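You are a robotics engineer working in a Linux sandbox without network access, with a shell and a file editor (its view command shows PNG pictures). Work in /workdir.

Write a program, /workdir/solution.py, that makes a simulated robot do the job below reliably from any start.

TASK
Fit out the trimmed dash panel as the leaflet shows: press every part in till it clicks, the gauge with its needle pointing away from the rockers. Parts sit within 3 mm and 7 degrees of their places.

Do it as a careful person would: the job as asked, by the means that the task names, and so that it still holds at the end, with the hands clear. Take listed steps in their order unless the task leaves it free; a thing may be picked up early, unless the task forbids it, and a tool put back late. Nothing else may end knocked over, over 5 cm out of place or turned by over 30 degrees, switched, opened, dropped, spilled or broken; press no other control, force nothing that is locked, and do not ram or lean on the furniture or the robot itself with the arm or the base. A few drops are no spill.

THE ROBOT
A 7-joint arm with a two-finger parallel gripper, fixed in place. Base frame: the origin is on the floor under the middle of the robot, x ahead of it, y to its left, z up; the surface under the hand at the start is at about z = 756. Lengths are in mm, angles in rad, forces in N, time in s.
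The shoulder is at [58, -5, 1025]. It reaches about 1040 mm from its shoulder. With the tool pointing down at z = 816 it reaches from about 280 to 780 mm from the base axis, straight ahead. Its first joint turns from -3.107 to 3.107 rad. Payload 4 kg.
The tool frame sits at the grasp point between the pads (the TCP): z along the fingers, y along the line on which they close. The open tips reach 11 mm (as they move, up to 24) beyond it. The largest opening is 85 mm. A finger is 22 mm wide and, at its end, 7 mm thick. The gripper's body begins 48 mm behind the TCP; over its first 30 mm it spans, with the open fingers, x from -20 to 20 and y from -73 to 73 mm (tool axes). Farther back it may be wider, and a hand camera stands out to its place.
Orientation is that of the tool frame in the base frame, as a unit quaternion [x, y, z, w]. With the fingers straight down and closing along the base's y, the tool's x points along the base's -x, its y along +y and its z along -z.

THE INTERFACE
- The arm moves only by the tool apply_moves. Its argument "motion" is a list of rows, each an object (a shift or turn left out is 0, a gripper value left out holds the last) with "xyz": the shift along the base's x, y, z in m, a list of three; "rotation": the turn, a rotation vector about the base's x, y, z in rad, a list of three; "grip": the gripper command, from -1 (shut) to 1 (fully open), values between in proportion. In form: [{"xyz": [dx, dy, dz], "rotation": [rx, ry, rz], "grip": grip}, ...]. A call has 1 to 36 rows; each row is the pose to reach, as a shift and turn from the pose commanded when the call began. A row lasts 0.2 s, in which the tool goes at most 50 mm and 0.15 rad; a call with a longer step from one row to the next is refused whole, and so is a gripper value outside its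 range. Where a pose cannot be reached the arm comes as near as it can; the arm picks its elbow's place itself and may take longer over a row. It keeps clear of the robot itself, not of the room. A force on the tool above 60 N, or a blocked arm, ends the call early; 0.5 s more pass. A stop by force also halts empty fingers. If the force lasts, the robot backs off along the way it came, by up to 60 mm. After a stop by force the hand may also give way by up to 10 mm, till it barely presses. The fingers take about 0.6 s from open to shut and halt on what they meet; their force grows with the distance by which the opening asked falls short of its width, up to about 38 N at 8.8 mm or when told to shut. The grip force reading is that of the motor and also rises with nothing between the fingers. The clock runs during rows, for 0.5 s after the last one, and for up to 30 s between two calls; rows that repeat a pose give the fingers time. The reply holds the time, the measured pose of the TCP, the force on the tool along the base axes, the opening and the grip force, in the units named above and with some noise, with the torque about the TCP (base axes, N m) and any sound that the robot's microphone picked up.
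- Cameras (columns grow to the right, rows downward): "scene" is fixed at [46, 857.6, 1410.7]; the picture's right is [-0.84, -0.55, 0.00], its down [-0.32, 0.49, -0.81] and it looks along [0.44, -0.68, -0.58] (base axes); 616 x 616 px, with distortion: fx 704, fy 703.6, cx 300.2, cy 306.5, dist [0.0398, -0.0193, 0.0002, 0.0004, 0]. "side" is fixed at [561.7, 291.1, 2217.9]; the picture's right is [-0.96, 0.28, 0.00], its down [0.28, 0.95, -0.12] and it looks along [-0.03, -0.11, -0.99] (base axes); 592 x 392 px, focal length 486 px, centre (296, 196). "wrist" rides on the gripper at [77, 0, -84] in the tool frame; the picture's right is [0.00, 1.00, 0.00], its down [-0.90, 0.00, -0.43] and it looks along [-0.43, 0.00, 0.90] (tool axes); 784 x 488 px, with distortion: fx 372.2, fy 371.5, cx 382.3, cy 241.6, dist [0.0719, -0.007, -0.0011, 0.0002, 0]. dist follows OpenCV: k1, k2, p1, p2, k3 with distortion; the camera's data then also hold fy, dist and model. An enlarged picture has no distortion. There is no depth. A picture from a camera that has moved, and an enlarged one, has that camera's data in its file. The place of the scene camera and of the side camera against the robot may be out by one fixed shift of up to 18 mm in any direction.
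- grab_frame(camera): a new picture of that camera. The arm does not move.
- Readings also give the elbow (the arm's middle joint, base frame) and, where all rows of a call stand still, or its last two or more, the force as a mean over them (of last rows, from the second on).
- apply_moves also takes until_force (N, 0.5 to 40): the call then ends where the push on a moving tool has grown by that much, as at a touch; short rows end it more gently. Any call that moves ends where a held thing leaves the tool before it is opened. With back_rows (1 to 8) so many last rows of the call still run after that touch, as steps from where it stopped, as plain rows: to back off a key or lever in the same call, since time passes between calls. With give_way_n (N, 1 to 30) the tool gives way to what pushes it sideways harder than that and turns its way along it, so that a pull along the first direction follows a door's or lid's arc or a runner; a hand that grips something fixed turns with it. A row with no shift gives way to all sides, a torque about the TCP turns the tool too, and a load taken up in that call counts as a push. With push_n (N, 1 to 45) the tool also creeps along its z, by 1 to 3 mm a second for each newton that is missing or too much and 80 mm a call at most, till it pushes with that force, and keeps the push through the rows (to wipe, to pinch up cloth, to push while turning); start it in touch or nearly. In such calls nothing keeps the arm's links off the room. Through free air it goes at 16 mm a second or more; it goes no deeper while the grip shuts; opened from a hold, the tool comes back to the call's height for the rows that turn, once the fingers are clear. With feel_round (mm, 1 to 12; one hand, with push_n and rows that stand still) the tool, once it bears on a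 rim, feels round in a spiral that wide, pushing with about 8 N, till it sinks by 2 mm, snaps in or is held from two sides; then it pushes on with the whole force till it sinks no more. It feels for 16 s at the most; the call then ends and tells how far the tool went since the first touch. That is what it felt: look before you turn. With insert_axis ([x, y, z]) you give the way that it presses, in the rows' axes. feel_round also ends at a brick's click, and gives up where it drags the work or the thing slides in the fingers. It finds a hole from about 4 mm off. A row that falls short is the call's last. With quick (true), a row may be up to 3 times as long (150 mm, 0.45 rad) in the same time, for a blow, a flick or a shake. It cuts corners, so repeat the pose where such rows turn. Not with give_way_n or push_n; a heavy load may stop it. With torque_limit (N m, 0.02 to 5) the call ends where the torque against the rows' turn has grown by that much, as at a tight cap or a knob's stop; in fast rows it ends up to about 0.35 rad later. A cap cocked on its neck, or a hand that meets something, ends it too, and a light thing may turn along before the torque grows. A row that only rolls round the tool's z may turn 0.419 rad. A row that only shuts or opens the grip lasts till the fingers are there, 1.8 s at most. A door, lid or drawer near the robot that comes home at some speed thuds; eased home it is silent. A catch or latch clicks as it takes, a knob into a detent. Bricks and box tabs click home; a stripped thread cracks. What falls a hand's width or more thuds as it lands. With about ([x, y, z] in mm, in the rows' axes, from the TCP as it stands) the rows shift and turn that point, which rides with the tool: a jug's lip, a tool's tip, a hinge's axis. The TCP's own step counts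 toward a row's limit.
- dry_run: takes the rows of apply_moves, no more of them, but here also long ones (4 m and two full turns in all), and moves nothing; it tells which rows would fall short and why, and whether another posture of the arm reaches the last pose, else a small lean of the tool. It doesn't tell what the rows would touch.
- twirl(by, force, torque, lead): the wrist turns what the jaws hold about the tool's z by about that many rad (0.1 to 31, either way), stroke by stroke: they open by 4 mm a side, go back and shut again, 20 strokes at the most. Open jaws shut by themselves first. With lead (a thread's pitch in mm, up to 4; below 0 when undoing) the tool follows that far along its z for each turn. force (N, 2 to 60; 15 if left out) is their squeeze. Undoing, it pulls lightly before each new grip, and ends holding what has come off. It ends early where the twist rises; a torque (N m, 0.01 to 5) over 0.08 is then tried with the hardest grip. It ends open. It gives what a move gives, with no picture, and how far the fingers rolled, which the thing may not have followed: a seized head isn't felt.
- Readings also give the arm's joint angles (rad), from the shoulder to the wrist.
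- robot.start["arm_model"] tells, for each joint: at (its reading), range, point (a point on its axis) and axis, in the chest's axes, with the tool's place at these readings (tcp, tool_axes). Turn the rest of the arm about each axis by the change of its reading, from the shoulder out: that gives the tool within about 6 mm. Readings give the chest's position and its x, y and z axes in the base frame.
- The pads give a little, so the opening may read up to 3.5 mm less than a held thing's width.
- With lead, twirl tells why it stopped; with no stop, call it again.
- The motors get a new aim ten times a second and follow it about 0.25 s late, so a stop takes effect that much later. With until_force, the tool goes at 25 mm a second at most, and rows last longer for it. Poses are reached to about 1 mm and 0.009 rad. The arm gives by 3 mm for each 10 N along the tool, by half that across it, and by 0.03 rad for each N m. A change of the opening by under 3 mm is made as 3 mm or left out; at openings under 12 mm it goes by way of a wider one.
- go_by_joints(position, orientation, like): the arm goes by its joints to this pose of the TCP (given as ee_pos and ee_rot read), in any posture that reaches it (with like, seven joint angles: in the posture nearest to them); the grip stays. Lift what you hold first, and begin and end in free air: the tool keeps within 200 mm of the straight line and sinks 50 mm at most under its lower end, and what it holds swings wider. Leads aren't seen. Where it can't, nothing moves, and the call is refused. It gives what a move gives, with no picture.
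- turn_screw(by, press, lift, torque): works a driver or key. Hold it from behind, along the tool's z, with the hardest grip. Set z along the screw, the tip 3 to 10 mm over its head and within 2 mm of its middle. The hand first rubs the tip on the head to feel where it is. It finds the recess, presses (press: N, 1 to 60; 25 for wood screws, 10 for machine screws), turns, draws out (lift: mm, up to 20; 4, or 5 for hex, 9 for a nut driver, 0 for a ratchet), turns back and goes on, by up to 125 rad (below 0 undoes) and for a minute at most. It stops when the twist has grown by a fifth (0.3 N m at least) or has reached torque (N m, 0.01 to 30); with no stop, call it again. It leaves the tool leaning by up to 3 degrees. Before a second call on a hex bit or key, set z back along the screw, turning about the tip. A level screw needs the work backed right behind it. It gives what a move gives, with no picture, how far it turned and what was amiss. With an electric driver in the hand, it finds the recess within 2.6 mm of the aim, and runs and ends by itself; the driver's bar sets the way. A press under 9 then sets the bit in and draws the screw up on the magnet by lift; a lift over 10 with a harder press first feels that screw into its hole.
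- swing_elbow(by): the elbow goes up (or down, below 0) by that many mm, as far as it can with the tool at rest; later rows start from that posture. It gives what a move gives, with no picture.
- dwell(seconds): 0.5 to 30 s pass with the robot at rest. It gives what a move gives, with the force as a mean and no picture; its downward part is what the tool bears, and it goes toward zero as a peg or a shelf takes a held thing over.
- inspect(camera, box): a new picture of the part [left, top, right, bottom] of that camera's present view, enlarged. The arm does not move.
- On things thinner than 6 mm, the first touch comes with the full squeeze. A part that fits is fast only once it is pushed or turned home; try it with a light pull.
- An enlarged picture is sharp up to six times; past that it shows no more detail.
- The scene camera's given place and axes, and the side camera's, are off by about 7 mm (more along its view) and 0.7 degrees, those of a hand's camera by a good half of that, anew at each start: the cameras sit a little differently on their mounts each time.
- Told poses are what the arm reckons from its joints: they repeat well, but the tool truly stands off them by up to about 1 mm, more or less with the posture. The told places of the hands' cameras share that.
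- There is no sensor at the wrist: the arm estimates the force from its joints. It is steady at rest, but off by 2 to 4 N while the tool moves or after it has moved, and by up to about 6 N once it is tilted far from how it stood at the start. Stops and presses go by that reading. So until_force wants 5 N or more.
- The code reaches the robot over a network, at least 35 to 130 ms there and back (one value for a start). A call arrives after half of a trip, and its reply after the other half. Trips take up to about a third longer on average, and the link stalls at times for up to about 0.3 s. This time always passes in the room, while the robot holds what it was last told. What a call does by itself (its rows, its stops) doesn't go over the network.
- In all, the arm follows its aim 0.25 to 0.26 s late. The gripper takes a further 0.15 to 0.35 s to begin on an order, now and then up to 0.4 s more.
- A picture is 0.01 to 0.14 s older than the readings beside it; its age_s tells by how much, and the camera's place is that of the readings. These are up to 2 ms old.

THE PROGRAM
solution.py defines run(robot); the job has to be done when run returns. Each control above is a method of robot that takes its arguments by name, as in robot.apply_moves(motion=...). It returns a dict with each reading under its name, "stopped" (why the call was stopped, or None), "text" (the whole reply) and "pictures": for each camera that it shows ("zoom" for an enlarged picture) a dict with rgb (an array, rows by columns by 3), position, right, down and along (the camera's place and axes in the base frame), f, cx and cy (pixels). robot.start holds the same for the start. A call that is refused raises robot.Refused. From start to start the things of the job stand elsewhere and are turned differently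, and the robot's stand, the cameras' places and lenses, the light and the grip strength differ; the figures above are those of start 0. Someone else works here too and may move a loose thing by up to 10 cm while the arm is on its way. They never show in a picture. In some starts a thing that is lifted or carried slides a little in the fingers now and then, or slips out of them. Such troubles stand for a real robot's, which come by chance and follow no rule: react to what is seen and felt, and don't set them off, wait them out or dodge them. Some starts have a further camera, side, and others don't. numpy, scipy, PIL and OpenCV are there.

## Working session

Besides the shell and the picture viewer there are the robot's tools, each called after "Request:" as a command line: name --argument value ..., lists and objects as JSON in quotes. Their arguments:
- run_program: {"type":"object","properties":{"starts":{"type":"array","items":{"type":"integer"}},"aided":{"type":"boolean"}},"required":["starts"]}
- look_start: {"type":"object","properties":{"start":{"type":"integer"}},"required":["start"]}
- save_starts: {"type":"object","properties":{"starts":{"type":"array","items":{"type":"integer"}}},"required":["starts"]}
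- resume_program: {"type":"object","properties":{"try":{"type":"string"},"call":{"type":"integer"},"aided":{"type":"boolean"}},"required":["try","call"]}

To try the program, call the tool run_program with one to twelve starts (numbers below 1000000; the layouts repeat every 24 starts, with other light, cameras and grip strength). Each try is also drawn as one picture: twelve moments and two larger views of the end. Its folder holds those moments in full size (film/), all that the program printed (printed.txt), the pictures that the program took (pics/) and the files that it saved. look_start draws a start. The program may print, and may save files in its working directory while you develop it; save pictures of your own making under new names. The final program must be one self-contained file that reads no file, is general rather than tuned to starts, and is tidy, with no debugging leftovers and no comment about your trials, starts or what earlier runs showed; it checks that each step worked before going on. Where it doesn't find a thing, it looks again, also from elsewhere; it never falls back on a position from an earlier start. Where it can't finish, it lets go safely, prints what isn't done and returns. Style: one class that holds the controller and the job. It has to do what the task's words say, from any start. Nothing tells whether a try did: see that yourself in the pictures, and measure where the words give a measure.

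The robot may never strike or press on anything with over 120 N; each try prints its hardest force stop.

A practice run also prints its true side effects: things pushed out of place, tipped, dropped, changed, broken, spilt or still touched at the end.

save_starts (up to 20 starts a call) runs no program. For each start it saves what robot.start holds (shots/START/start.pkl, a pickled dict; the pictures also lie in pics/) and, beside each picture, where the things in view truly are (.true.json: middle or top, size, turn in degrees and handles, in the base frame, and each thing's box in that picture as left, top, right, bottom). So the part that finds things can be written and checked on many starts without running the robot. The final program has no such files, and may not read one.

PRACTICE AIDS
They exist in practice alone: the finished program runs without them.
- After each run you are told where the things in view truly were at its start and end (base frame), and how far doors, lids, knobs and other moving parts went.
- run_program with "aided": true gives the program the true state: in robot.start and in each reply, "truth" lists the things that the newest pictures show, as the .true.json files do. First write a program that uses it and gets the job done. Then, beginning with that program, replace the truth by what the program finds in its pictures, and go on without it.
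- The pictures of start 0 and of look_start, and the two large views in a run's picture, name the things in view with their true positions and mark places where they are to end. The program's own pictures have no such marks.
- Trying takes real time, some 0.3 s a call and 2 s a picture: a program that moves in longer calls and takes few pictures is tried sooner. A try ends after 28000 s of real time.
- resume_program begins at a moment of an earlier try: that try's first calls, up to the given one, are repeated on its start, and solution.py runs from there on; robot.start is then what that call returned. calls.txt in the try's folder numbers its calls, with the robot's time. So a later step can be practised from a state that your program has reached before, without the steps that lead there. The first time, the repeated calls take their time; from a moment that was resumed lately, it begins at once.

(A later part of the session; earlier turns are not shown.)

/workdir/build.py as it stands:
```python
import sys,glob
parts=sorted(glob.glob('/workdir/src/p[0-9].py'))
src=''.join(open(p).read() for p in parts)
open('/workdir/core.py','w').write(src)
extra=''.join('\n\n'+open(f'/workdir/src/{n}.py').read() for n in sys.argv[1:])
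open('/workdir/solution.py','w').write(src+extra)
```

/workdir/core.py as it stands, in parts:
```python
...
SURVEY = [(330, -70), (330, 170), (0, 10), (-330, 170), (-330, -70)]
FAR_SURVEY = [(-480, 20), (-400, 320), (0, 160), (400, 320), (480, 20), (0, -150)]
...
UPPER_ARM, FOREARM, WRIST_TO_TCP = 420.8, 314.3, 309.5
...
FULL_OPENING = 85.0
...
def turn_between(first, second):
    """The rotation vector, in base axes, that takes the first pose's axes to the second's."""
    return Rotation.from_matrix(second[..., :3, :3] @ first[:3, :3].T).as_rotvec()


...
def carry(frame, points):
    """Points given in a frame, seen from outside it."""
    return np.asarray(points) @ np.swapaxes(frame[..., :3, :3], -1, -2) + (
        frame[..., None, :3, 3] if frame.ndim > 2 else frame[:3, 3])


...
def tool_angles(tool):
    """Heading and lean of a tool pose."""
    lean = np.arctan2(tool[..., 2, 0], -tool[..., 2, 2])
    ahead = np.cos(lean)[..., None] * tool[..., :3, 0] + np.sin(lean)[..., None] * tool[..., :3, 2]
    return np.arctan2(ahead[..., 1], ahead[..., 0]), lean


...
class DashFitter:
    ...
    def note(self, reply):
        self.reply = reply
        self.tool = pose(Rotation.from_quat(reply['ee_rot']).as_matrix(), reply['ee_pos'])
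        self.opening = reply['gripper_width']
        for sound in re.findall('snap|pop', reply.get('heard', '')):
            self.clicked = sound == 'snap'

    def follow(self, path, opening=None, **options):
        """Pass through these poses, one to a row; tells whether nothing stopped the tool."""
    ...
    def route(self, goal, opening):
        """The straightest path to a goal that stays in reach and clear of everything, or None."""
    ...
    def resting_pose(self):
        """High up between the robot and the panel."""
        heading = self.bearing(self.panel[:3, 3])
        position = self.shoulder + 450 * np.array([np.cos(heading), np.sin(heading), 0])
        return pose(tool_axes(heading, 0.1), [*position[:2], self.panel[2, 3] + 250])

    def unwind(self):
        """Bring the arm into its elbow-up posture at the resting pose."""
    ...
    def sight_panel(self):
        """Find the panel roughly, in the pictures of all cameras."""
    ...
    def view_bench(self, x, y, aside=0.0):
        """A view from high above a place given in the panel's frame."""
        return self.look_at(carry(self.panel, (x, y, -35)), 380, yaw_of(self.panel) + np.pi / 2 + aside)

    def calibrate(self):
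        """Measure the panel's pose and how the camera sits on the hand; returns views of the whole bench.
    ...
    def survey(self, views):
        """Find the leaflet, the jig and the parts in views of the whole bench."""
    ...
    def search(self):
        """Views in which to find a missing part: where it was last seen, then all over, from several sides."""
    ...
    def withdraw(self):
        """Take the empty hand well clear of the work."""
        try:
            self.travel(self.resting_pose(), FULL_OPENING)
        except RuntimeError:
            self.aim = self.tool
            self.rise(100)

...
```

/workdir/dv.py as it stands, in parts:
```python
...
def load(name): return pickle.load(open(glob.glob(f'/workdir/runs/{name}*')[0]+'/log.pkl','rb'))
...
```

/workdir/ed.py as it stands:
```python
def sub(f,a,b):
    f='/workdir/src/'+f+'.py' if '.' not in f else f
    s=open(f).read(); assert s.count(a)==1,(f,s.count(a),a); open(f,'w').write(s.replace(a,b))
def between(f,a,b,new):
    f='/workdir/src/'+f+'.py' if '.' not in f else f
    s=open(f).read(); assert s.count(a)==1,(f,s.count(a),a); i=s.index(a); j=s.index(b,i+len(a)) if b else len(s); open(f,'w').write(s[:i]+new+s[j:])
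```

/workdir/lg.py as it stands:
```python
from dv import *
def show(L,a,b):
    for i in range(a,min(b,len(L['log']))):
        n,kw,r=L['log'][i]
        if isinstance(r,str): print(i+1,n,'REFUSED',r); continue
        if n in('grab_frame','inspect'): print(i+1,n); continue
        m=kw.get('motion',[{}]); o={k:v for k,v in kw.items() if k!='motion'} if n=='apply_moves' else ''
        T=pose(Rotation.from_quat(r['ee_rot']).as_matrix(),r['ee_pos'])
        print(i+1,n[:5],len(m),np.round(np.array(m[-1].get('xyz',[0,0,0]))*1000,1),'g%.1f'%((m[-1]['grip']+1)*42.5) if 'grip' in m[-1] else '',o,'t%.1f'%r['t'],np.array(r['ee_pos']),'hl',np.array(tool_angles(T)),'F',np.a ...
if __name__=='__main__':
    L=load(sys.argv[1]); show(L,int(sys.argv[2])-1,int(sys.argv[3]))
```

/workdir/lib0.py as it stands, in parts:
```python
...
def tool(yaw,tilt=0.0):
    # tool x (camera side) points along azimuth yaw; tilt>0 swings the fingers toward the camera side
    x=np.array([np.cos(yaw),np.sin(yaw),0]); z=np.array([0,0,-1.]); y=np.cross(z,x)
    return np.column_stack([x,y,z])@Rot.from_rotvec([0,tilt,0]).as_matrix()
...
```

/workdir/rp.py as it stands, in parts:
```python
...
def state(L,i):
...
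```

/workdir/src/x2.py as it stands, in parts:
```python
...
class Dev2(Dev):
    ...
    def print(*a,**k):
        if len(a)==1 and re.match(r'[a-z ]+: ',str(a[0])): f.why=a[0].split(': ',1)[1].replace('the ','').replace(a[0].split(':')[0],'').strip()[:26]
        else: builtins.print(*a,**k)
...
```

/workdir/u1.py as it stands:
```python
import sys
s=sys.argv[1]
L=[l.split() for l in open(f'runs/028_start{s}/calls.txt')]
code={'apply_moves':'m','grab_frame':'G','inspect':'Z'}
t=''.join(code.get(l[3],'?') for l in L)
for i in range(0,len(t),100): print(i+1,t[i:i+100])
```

```bash
cd /workdir && sed -i 's/runs\/028_start{s}/runs\/{s}/' u1.py && python u1.py 029_start120021 && cat src/dev.py src/x2.py src/x3.py rp.py
```

```text
1 ?mGmGmGmGmmmmmGmGmGmGmGmGZmZmmmmZmmmmmmmmmmmmGZmZmmmmZmmmmmmmmmmmGZmZmmmmZmmmmmZmmmmmmGZmZmmmmZmmmmm
101 mmmmGZmZmmmmZmmmmmmmmmmGZmZmmmmZmmmmmmmmmmmmGZmZmmmmZmmmmmmmmmGZmZmmmmZmmmmmmmmmmmGZmZmmmmZmmmmmmmmm
201 GZmZmmmmZmmmmmmmmmmmGmGZmZmZmmmmZmmZmGmGZmGZmGZmZmmmmZmmmmmZmGmGZmmGZmGZmZmmmmZmmZmGmGZmmGZmGZmZmmmm
301 mmZmGmGZmmGZmGZmZmmmmZmmmmmmmmmGZmZmmmmZmmmmmmmmmmmGZmZmmmmmZmGmGmGmGmGmGmGmGmGmGmGmGmGmGm?m?mm?mZ?m
401 GmGmGmG?mGmGmGmGmGmGmGmGmGmGm?m?mm?mZ?mGmGmGmG?mGmGmGmGmGmGmGmGmGZmmGZmGZmGmGm?m?mm?mZ?mGmGmGmG?mGmG
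501 mGmGmGmGmGmGmGmGm?m?mm?mZ?mGmGmGmG?mGmGmGmGmGmGmGmGmGZmmGZmGZmGmGm?m?mm?mZ?mGmGmGmG?mGmGmGmGmGmGmGmG
601 mGZmmGZmGZmGmGm?m?mm?mZ?mGmGmGmG?mGmGmGmGmGmGmGmGmGmGm?m?mm?mZ?mGmGmGmG?mGmGmGmGmGmGmGmGmGmGm?m?mm?m
701 Z?mGmGmGmG?mGmGmGmGmGmGmGmGmGmGm?m?mm?mZ?mGmGmGmG?mGmGmGmGmGmGmGmGmGmGm?m?mm?mZ?mGmGmGmG?mGmGmGmGmGm
801 GmGmGmGZmmGZmGZmGmGm?m?mm?mZ?mGmGmGmG?mGmGmGmGmGmGmGmGmGZmmGZmGZmGmGm?m?mm?mZ?mGmGmGmG?mGmGmGmGmGmGm
901 GmGmGZmmGZmGZmGmGm?m?mm?mZ?mGmGmGmG?mGmGmGmGmGmGmGmGmGZmmGZmGZmGmGm?m?mm?mZ?mGmGmGmG?mGmGmGmGmGmGmGm
1001 GmGZmmGZmGZmGmGm?m?mm?mZ?mGmGmGmG?mGmGmGmGmGmGmGmGmGmGm?m?mm?mZ?mGmGmGmG?mGmGmGmGmGmGmGmGmGmGm?m?mm?
1101 mZ?mGmGmGmG?mGmGmGmGmGmGmGmGmGmGm?m?mm?mZ?mGmGmGmG?mGmGmGmGmGmGmGmGmGmGm?m?mm?m
import pickle, inspect, time, traceback
np.set_printoptions(suppress=True, precision=2, linewidth=200)
class Rec:
    def __init__(s, robot): s.r=robot; s.start=robot.start; s.Refused=robot.Refused; s.log=[]; s.last=None
    def __getattr__(s, name):
        def call(**kw):
            try: r=getattr(s.r,name)(**kw)
            except s.Refused as e: s.log.append((name,kw,str(e))); print('REFUSED',name,e); raise
            s.log.append((name,kw,r)); s.last=r; return r
        return call
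class Dev(DashFitter):
    views=[]
    def snapshot(s, box=None):
        v=DashFitter.snapshot(s,box)
        s.views.append(dict(call=len(s.robot.log),tag=[f.function for f in inspect.stack()[1:4]],pic=list(s.robot.last['pictures'].values())[0],tool=v.tool,opening=s.opening,mount=s.mount,panel=s.panel,jig=s.jig,leaflet=s.leaflet,
            seated=[(p.kind,p.pose) for p in s.seated],loose=[(p.kind,p.pose) for p in s.loose],held=s.held and (s.held.kind,s.held.pose),truth=s.robot.last.get('truth')))
        return v
def dev(robot,job):
    r=Rec(robot); f=Dev(r); t=time.process_time()
    try: job(f)
    except Exception: traceback.print_exc(file=__import__('sys').stdout)
    print('cpu',round(time.process_time()-t,1),'calls',len(r.log),'t',f.reply['t'])
    pickle.dump(dict(views=f.views,log=r.log,start=robot.start,mount=f.mount,panel=f.panel),open('log.pkl','wb'))
import os,builtins
TR=open('trace.txt','w') if 'runs' in os.getcwd() else None
_fp=fit_part; SH=[]
def fit_part(*a,**k):
    r=_fp(*a,**k); SH.append(r[1]); return r
class Dev2(Dev):
    tr=[]
    def err(s,p):
        T=[t for v in s.views[-6:] for t in v['truth'] or [] if p.kind.split()[-1] in t['name'] and (len(p.kind.split())==1 or p.kind.split()[0] in t['name'])]
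        if not T: return '?'
        c=carry(p.pose,UP*SHAPES[p.kind].height/2); t=min(T,key=lambda t:norm(c-t['centre'])); d=norm(c-t['centre']); a=abs(np.degrees(np.arccos(np.clip(p.pose[2,2],-1,1)))-t['tilt'])
        return '{WRONG %.0f,%.0f}'%(d,a) if d>3.5 or a>12 else ''
    def fit(s,step):
        s.tr=[]; t=s.reply['t']; s.odd=False; c=len(s.robot.log)
        try: Dev.fit(s,step)
        finally:
            print(step[0],'#%d %.0fs'%(c,s.reply['t']-t),*s.tr,file=TR,flush=True)
            if s.odd: print('>',step[0],'#%d %.0fs'%(c,s.reply['t']-t),re.sub(r'(S ){3,}',lambda m:'S*%d '%(len(m[0])//2),' '.join(x for x in s.tr if x[0] not in 'hpecl' and x[:2]!='H-').replace('[must be grasped anew] DOWN','D').replace('[dropped]',''))[:330])
    def follow(s,path,opening=None,**o):
        ok=Dev.follow(s,path,opening,**o); r=s.reply
        if 'feel_round' in o: s.tr.append('F' if 'sank' in (r['stopped'] or '') else 'F[%s]'%(r['stopped'] or '')[:90])
        elif not ok and 'until_force' not in o: s.tr.append('STOP#%d[%s]'%(len(s.robot.log),r['stopped'][18:44]))
        if r.get('heard'): s.tr.append('%s@%.0f'%(r['heard'],r['contact_force'][2]))
        return ok
    def examine(s,*a):
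        p=Dev.examine(s,*a); s.tr.append('x-' if p is None else 'x%.2f'%p.share+('' if p.pose[2,2]>.95 else '!%.1f'%p.pose[2,2])+('' if p.kind==s.needed()[0] else p.kind)+s.err(p)); return p
    def examine_stray(s,*a):
        s.odd=True; p=Dev.examine_stray(s,*a); s.tr.append('X#%d:%.2f'%(len(s.robot.log),p.share)+('' if p.pose[2,2]>.95 else '!%.1f'%p.pose[2,2])+('' if p.kind==s.needed()[0] else p.kind)+('' if s.on_table(p) else '^')+s.err(p)); return p
    def confirm(s,part):
        b=waist_of(part); Dev.confirm(s,part); s.tr.append('c%.2f(%.1f %.1f %.1f)'%(SH[-1],*(s.tool[:3,:3].T@(waist_of(part)-b))))
    def grasp(s,part,step):
        Dev.grasp(s,part,step); s.tr.append('PINCH'*s.held.rough+'l%.1f,w%.1f,b%.1f'%(tool_angles(s.aim)[1],s.opening-s.held.width,tip_depth(s.opening)-waist_of(s.held)[2]))
    def measure_hold(s,*a):
        b=s.held.pose; v=Dev.measure_hold(s,*a); w=SHAPES[s.held.kind].waist; d=carry(s.held.pose,w)-carry(b,w)
        s.tr.append('h%.2f(%.1f %.1f %.1f %.0f)'%(max(SH[-2:]),*d,np.degrees(np.arcsin(np.cross(b[:3,2],s.held.pose[:3,2])[1])))); return v
    def enter(s,goal,sp):
        s.tr.append('p(%.1f %.1f %.1f)'%tuple((s.nearby_panel-s.panel)[:3,3])); r=Dev.enter(s,goal,sp)
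        e=(inv(goal)@s.tool)[:3,3]; s.tr.append('e(%.1f %.1f)'%tuple(e[:2])+('' if r else 'OUT')); return r
    def part_in_hole(s,step):
        p=Dev.part_in_hole(s,step); s.tr.append('H-%.2f'%SH[-1] if p is None else 'H%.2f'%p.share+('/%.0f'%np.degrees(wrap(yaw_of(p.pose)-yaw_of(s.panel))))*(p.kind=='gauge')); return p
    def set_down(s):
        s.tr.append('DOWN#%d'%len(s.robot.log)); return Dev.set_down(s)
    def search(s):
        for v in Dev.search(s): s.tr.append('S'); s.odd=True; yield v
    def recover(s):
        s.odd=True; s.tr.append('R#%d[%s]'%(len(s.robot.log),s.why)); return Dev.recover(s)
Job=Dev2
def run(robot):
    global print
    r=Rec(robot); f=Job(r); t=time.process_time()
    def print(*a,**k):
        if len(a)==1 and re.match(r'[a-z ]+: ',str(a[0])): f.why=a[0].split(': ',1)[1].replace('the ','').replace(a[0].split(':')[0],'').strip()[:26]
        else: builtins.print(*a,**k)
    try: f.run()
    except Exception: traceback.print_exc(file=__import__('sys').stdout)
    print('cpu',round(time.process_time()-t,1),'calls',len(r.log),'t',f.reply['t'],'feels',sum('feel_round' in kw for n,kw,_ in r.log),'swings',sum(n=='swing_elbow' for n,kw,_ in r.log))
    pickle.dump(dict(views=f.views,log=r.log,start=robot.start,mount=f.mount,panel=f.panel),open('log.pkl','wb'))
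class Dev3(Dev2):
    rng=None; dropped=-1
    def travel(s,goal,opening=None):
        if s.rng is None: s.rng=np.random.default_rng(int(abs(s.robot.start['pictures']['wrist']['f']*10))+SEED)
        if s.held and s.dropped<len(s.seated) and inspect.stack()[1].function=='insert' and DROP(len(s.seated)):
            s.dropped=len(s.seated); path=s.route(goal,None)
            if path is not None and len(path)>3:
                k=s.rng.integers(0,len(path)-2); w=s.opening
                if k: Dev.follow(s,path[:k])
                Dev.follow(s,path[k:k+5],min(85,w+14)); s.set_opening(0); s.tr.append('DROP')
                raise RuntimeError('dropped')
        return Dev2.travel(s,goal,opening)
SEED=2
DROP=lambda n: n in (1,3,6,9,12,13,16,18)
Job=Dev3
from lg import *
class Fake:
    class Refused(Exception): pass
    def __init__(s,L): s.start=L['start']
def state(L,i):
    l=L['views'][i]; f=DashFitter(Fake(L))
    f.panel,f.mount,f.leaflet=l['panel'],l['mount'],l['leaflet']
    f.jig=l.get('jig',f.panel); f.nearby_panel=f.panel
    mk=lambda k,p: SimpleNamespace(kind=k,pose=p,seen=1,score=300,quality=1,stray=False,support=f.panel[2,3]-50)
    f.seated=[mk(*x) for x in l['seated']]; f.loose=[mk(*x) for x in l['loose']]
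    f.tool=f.aim=l['tool']; f.opening=l['opening']
    if l['held']: f.held=SimpleNamespace(kind=l['held'][0],pose=l['held'][1],width=l['opening'],rough=False)
    return f
def vat(L,call): return min(range(len(L['views'])),key=lambda i: abs(L['views'][i]['call']-call))
```

View /workdir/runs/029_start120021/film.png

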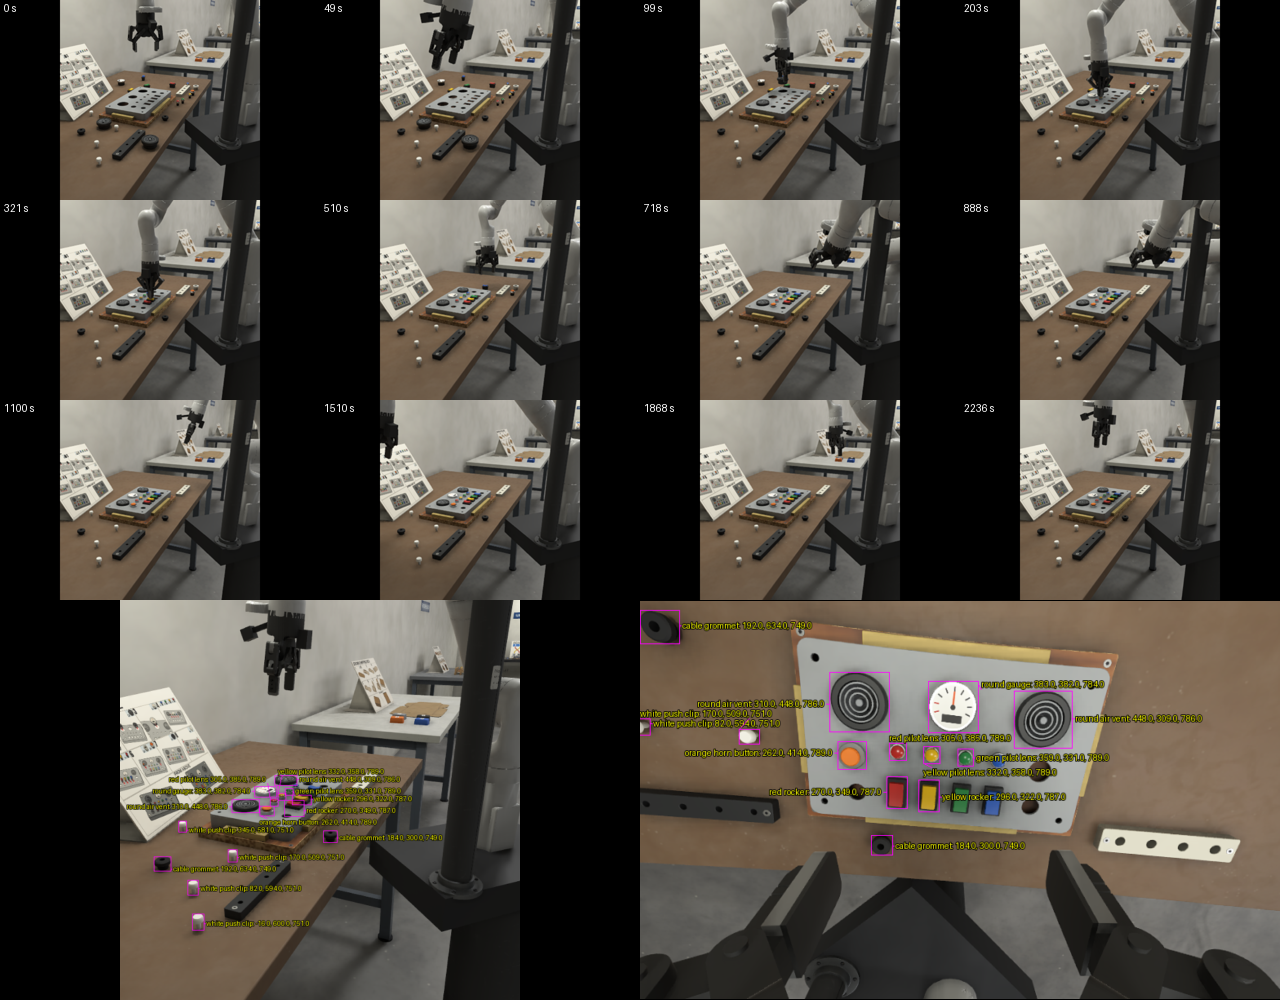

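```bash
cd /workdir && cat > u3.py <<'E'
import glob,cv2,numpy as np,sys
s=sys.argv[1]; P=sorted(glob.glob(f'runs/{s}/pics/*.png'),key=lambda f:(int(f.split('/')[-1].split('_')[0]),f))
P=[f for f in P if not f.split('/')[-1].startswith('000')]
L=[l.split() for l in open(f'runs/{s}/calls.txt')]
calls=[int(l[0]) for l in L if l[3] in('grab_frame','inspect')]
ims=[]
for c,f in zip(calls,P):
    if any(int(a.split('-')[0])<=c<=int(a.split('-')[1]) for a in sys.argv[2:]):
        im=cv2.resize(cv2.imread(f),(300,187)); cv2.putText(im,f'#{c} {f.split("/")[-1][:3]}',(3,14),0,0.5,(0,255,0),1); ims.append(im)
while len(ims)%6: ims.append(0*ims[0])
cv2.imwrite('tmp/a.png',np.vstack([np.hstack(ims[i:i+6]) for i in range(0,len(ims),6)]))
E
python u3.py 029_start120021 220-325 350-368; sed -n 350,400p runs/029_start120021/calls.txt | tr '\n' ';'
```

```text
350 637.2 s apply_moves;351 641.0 s apply_moves;352 641.1 s grab_frame;353 641.6 s inspect;354 643.5 s apply_moves;355 643.6 s inspect;356 645.5 s apply_moves;357 647.3 s apply_moves;358 648.9 s apply_moves;359 650.2 s apply_moves;360 652.8 s apply_moves;361 653.0 s inspect;362 655.8 s apply_moves;363 656.0 s grab_frame;364 657.3 s apply_moves;365 657.4 s grab_frame;366 661.9 s apply_moves;367 662.0 s grab_frame;368 669.4 s apply_moves;369 669.6 s grab_frame;370 675.9 s apply_moves;371 676.1 s grab_frame;372 678.8 s apply_moves;373 679.0 s grab_frame;374 682.1 s apply_moves;375 682.3 s grab_frame;376 685.8 s apply_moves;377 686.0 s grab_frame;378 689.5 s apply_moves;379 689.6 s grab_frame;380 692.2 s apply_moves;381 692.4 s grab_frame;382 695.6 s apply_moves;383 695.7 s grab_frame;384 699.3 s apply_moves;385 699.4 s grab_frame;386 703.7 s apply_moves;387 703.9 s grab_frame;388 707.0 s apply_moves;389 707.2 s grab_frame;390 714.5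 s apply_moves;391 715.5 s swing_elbow;392 716.4 s apply_moves;393 717.3 s swing_elbow;394 718.2 s apply_moves;395 719.4 s apply_moves;396 720.4 s swing_elbow;397 723.7 s apply_moves;398 723.9 s inspect;399 726.3 s swing_elbow;400 729.0 s apply_moves;
```

View /workdir/tmp/a.png

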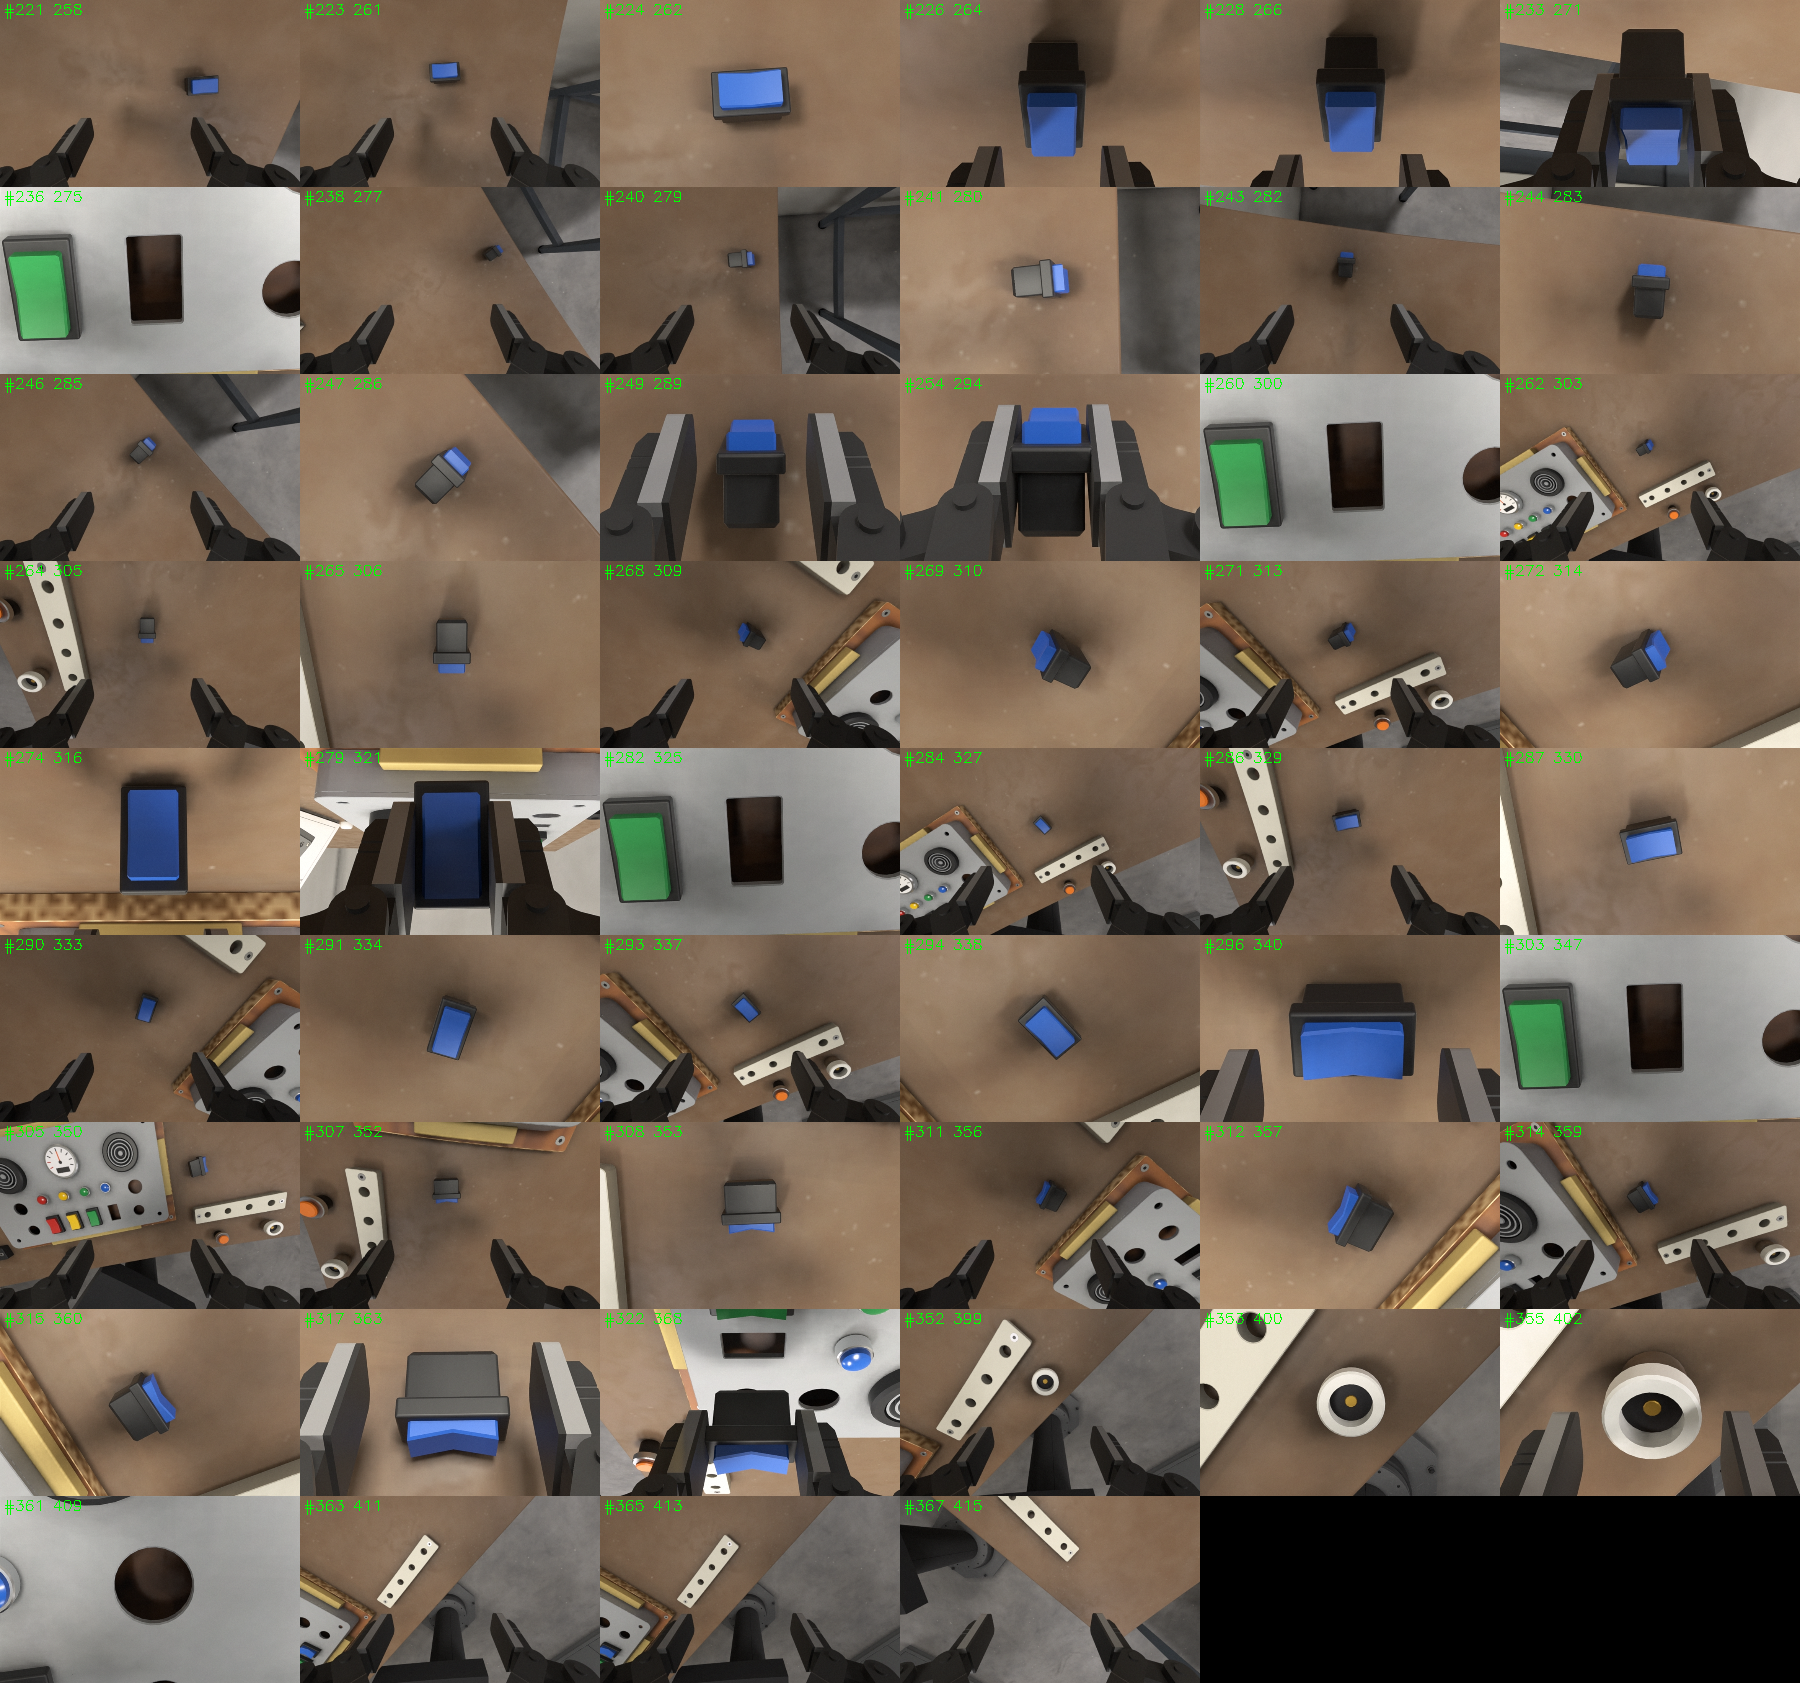

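```bash
cd /workdir && cat > src/x4.py <<'E'
def run(robot):
    r=Rec(robot); print(robot.start.keys()); print(robot.start['text'][:700])
E
python build.py dev x4; cat runs/029_start120021/pics/446_wrist.json 2>/dev/null | head -c 600; ls runs/029_start120021/pics | sort -n | sed -n '/^43[0-9]/p;/^44[0-9]/p' | tr '\n' ' '
```

```text
430_wrist.json 430_wrist.png 432_wrist.json 432_wrist.png 434_wrist.json 434_wrist.png 436_wrist.json 436_wrist.png 438_wrist.json 438_wrist.png 448_zoom.json 448_zoom.png 
```

Request:
resume_program --try "029_start120021" --call 390

```text
start 120021: the program ran to its end; ended at 715 s after 0 calls; force stops 0; side effects: dp outlet on the floor; picture: runs/030_start120021/film.png
truly, at the start (base frame, mm): round air vent middle [22.0, 427.0, 754.0], turned -84.0 degrees; round air vent middle [217.0, 547.0, 754.0], turned 125.0 degrees; round gauge middle [759.0, 350.0, 755.0], turned 168.0 degrees; orange horn button middle [418.0, 32.0, 754.0], turned 57.0 degrees; white accessory port middle [495.0, -37.0, 753.0], turned -80.0 degrees; cable grommet middle [184.0, 300.0, 749.0], turned -44.0 degrees; cable grommet middle [192.0, 634.0, 749.0], turned -10.0 degrees; white push clip middle [345.0, 581.0, 751.0], turned -10.0 degrees; white push clip middle [82.0, 594.0, 751.0], turned 93.0 degrees; white push clip middle [170.0, 509.0, 751.0], turned -110.0 degrees; white push clip middle [-16.0, 600.0, 751.0], turned 81.0 degrees; red pilot lens middle [312.0, 176.0, 753.0], turned -140.0 degrees; red rocker middle [588.0, 72.0, 755.0], turned -44.0 degrees; yellow pilot lens middle [381.0, 69.0, 753.0], turned 48.0 degrees; yellow rocker middle [562.0, 342.0, 755.0], turned -144.0 degrees; green pilot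 lens middle [328.0, 139.0, 753.0], turned -92.0 degrees
truly, at the end (base frame, mm): round air vent middle [448.0, 309.0, 786.0], turned -84.0 degrees; round air vent middle [310.0, 448.0, 786.0], turned 126.0 degrees; round gauge middle [383.0, 382.0, 784.0], turned -46.0 degrees; orange horn button middle [262.0, 414.0, 789.0], turned 56.0 degrees; white accessory port middle [80.0, 576.0, 14.0], turned -56.0 degrees; cable grommet middle [184.0, 300.0, 749.0], turned -44.0 degrees; cable grommet middle [192.0, 634.0, 749.0], turned -10.0 degrees; white push clip middle [345.0, 581.0, 751.0], turned -10.0 degrees; white push clip middle [82.0, 594.0, 751.0], turned 93.0 degrees; white push clip middle [170.0, 509.0, 751.0], turned -110.0 degrees; white push clip middle [-16.0, 600.0, 751.0], turned 81.0 degrees; red pilot lens middle [305.0, 385.0, 789.0], turned -141.0 degrees; red rocker middle [270.0, 349.0, 787.0], turned -45.0 degrees; yellow pilot lens middle [332.0, 358.0, 789.0], turned 53.0 degrees; yellow rocker middle [296.0, 322.0, 787.0], turned 135.0 degrees; green pilot lens middle [359.0, 331.0, 789.0], turned -112.0 degrees
dict_keys(['stopped', 'text', 't', 'ee_pos', 'ee_rot', 'contact_force', 'ft_torque', 'gripper_width', 'grip_force', 'joint angles', 'elbow', 'out of reach, approached as far as the arm can', "joints allow a turn about the tool's z of", 'chest position', 'chest axes', 'pictures', 'arm_model'])
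t: 714.5
ee_pos: [154.4, 233.6, 974.7]
ee_rot: [0.926, -0.042, 0.375, 0.016]
contact_force: [-0.9, 0.5, 2.0]
ft_torque: [0.1, 0.14, -0.05]
gripper_width: 84.9
grip_force: 0.0
joint angles: [2.894, 1.323, 2.169, 2.285, -0.572, 1.164, -0.578]
elbow: [-333.1, 115.0, 1123.1]
out of reach, approached as far as the arm can: row 19 (row 19: the arm would meet the robot's body; short by 17.0 mm and 0.035 rad)
joints allow a turn about the tool's z of: [3.316, 0.0]
chest position: [-0.2, -0.0, 1024.7]
chest axes: [[1.0, 0.0001, 0.0], [-0.0001, 1.0, 0.0], [0.0, 0.0, 1.0]]
```

```bash
cd /workdir && cat > u4.py <<'E'
from rp import *
import glob
runs=[r.split('/')[1] for r in sorted(glob.glob('runs/02[0-7]*/log.pkl'))]
seen={}
for run in runs:
    n=int(run.split('start')[1])%24
    if n in seen: continue
    seen[n]=run
res={}
for n,run in sorted(seen.items()):
    L=load(run); f=state(L,14); f.held=None
    goals=[]
    f.travel=f.approach=lambda g,o=None: goals.append(g)
    f.snapshot=lambda *a: None
    for aside in (0,1.2,-1.2):
        for xy in SURVEY+FAR_SURVEY+[(0,-60)]:
            f.view_bench(*xy,aside); g=goals[-1]
            w=g[:3,3]-WRIST_TO_TCP*g[:3,2]-f.shoulder
            res.setdefault((xy,aside),[]).append((norm(w[:2]),tool_angles(g)[1],np.degrees(np.arctan2(w[1],w[0]))))
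print(sorted(seen))
for k,v in res.items():
    v=np.array(v); print(k,'wrist r %.0f..%.0f'%(v[:,0].min(),v[:,0].max()),'lean max %.1f'%v[:,1].max(),'bearing %.0f..%.0f'%(v[:,2].min(),v[:,2].max()))
E
python u4.py
```

```text
[1, 2, 3, 4, 5, 6, 7, 8, 9, 10, 11, 12, 18, 19, 20, 21, 22, 23]
((330, -70), 0) wrist r 394..519 lean max 0.3 bearing -106..-3
((330, 170), 0) wrist r 492..654 lean max 0.4 bearing -85..15
((0, 10), 0) wrist r 387..445 lean max 0.3 bearing -51..51
((-330, 170), 0) wrist r 528..654 lean max 0.4 bearing -11..83
((-330, -70), 0) wrist r 388..538 lean max 0.3 bearing 13..102
((-480, 20), 0) wrist r 497..659 lean max 0.4 bearing 12..103
((-400, 320), 0) wrist r 643..681 lean max 0.6 bearing -11..82
((0, 160), 0) wrist r 434..580 lean max 0.3 bearing -50..50
((400, 320), 0) wrist r 632..694 lean max 0.7 bearing -87..16
((480, 20), 0) wrist r 447..658 lean max 0.4 bearing -105..-6
((0, -150), 0) wrist r 298..446 lean max 0.8 bearing -122..135
((0, -60), 0) wrist r 409..447 lean max 0.2 bearing -50..51
((330, -70), 1.2) wrist r 432..654 lean max 0.3 bearing -105..-6
((330, 170), 1.2) wrist r 628..669 lean max 0.5 bearing -89..9
((0, 10), 1.2) wrist r 395..547 lean max 0.3 bearing -69..33
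((-330, 170), 1.2) wrist r 547..662 lean max 0.4 bearing -27..68
((-330, -70), 1.2) wrist r 388..479 lean max 0.3 bearing -4..82
((-480, 20), 1.2) wrist r 487..652 lean max 0.3 bearing -4..88
((-400, 320), 1.2) wrist r 619..683 lean max 0.6 bearing -27..71
((0, 160), 1.2) wrist r 538..643 lean max 0.3 bearing -62..36
((400, 320), 1.2) wrist r 642..689 lean max 0.7 bearing -87..8
((480, 20), 1.2) wrist r 602..657 lean max 0.4 bearing -93..0
((0, -150), 1.2) wrist r 330..403 lean max 0.7 bearing -94..24
((0, -60), 1.2) wrist r 386..482 lean max 0.3 bearing -71..31
((330, -70), -1.2) wrist r 389..502 lean max 0.3 bearing -83..22
((330, 170), -1.2) wrist r 548..660 lean max 0.4 bearing -70..30
((0, 10), -1.2) wrist r 400..522 lean max 0.3 bearing -33..68
((-330, 170), -1.2) wrist r 636..660 lean max 0.4 bearing -6..85
((-330, -70), -1.2) wrist r 481..652 lean max 0.3 bearing 10..102
((-480, 20), -1.2) wrist r 634..657 lean max 0.4 bearing 7..103
((-400, 320), -1.2) wrist r 652..684 lean max 0.6 bearing -3..91
((0, 160), -1.2) wrist r 525..648 lean max 0.3 bearing -36..62
((400, 320), -1.2) wrist r 622..678 lean max 0.7 bearing -69..34
((480, 20), -1.2) wrist r 439..651 lean max 0.3 bearing -91..9
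((0, -150), -1.2) wrist r 330..407 lean max 0.7 bearing 13..91
((0, -60), -1.2) wrist r 387..453 lean max 0.3 bearing -33..71
```

```bash
cd /workdir && python - <<'E'
from ed import sub,between
sub('p1',"(480, 20), (0, -150)]","(480, 20), (0, -60)]")
between('p5','    def travel(self, goal, opening=None):','    def resting_pose','''    def approach(self, goal, opening=None):
        """Go toward a goal through free air, if need be by way of the resting pose; tells whether it is there."""
        for _ in range(3):
            if abs(self.reply['joint angles'][2]) > 0.9:
                self.note(self.robot.swing_elbow(by=300))
            path = self.route(goal, opening)
            if path is None:
                path = self.route(self.resting_pose(), opening)
            if path is None:
                raise RuntimeError('there is no clear way')
            if not self.follow(np.r_[path, path[-1:]], opening):
                raise RuntimeError(self.reply['stopped'])
            if norm(self.tool[:3, 3] - self.aim[:3, 3]) > 4 or norm(turn_between(self.tool, self.aim)) > 0.04:
                self.aim = self.tool
            if np.allclose(self.aim, goal):
                return True
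        return False

    def travel(self, goal, opening=None):
        if not self.approach(goal, opening):
            raise RuntimeError('the arm did not get there')

''')
sub('p5',"self.travel(self.resting_pose() if best is None else tools[best], FULL_OPENING)","self.approach(self.resting_pose() if best is None else tools[best], FULL_OPENING)")
E
cat > src/x5.py <<'E'
def job(f):
    f.sight_panel(); f.unwind(); f.survey(f.calibrate()); f.last_seen=carry(f.panel,(380,-170,-35))
    ap=f.approach; res=[]
    def approach(g,o=None):
        c=len(f.robot.log); r=ap(g,o); res.append(('' if r else 'SHORT')+str(len(f.robot.log)-c)); return r
    f.approach=approach; f.snapshot=lambda *a: None
    for v in f.search(): pass
    f.withdraw()
    print(' '.join(res)); print([r['text'].split('as the arm can')[1][:110] for n,k,r in f.robot.log if isinstance(r,dict) and 'out of reach' in r['text']])
def run(robot): dev(robot,job)
E
python build.py dev x5
```

```text
(no output)
```

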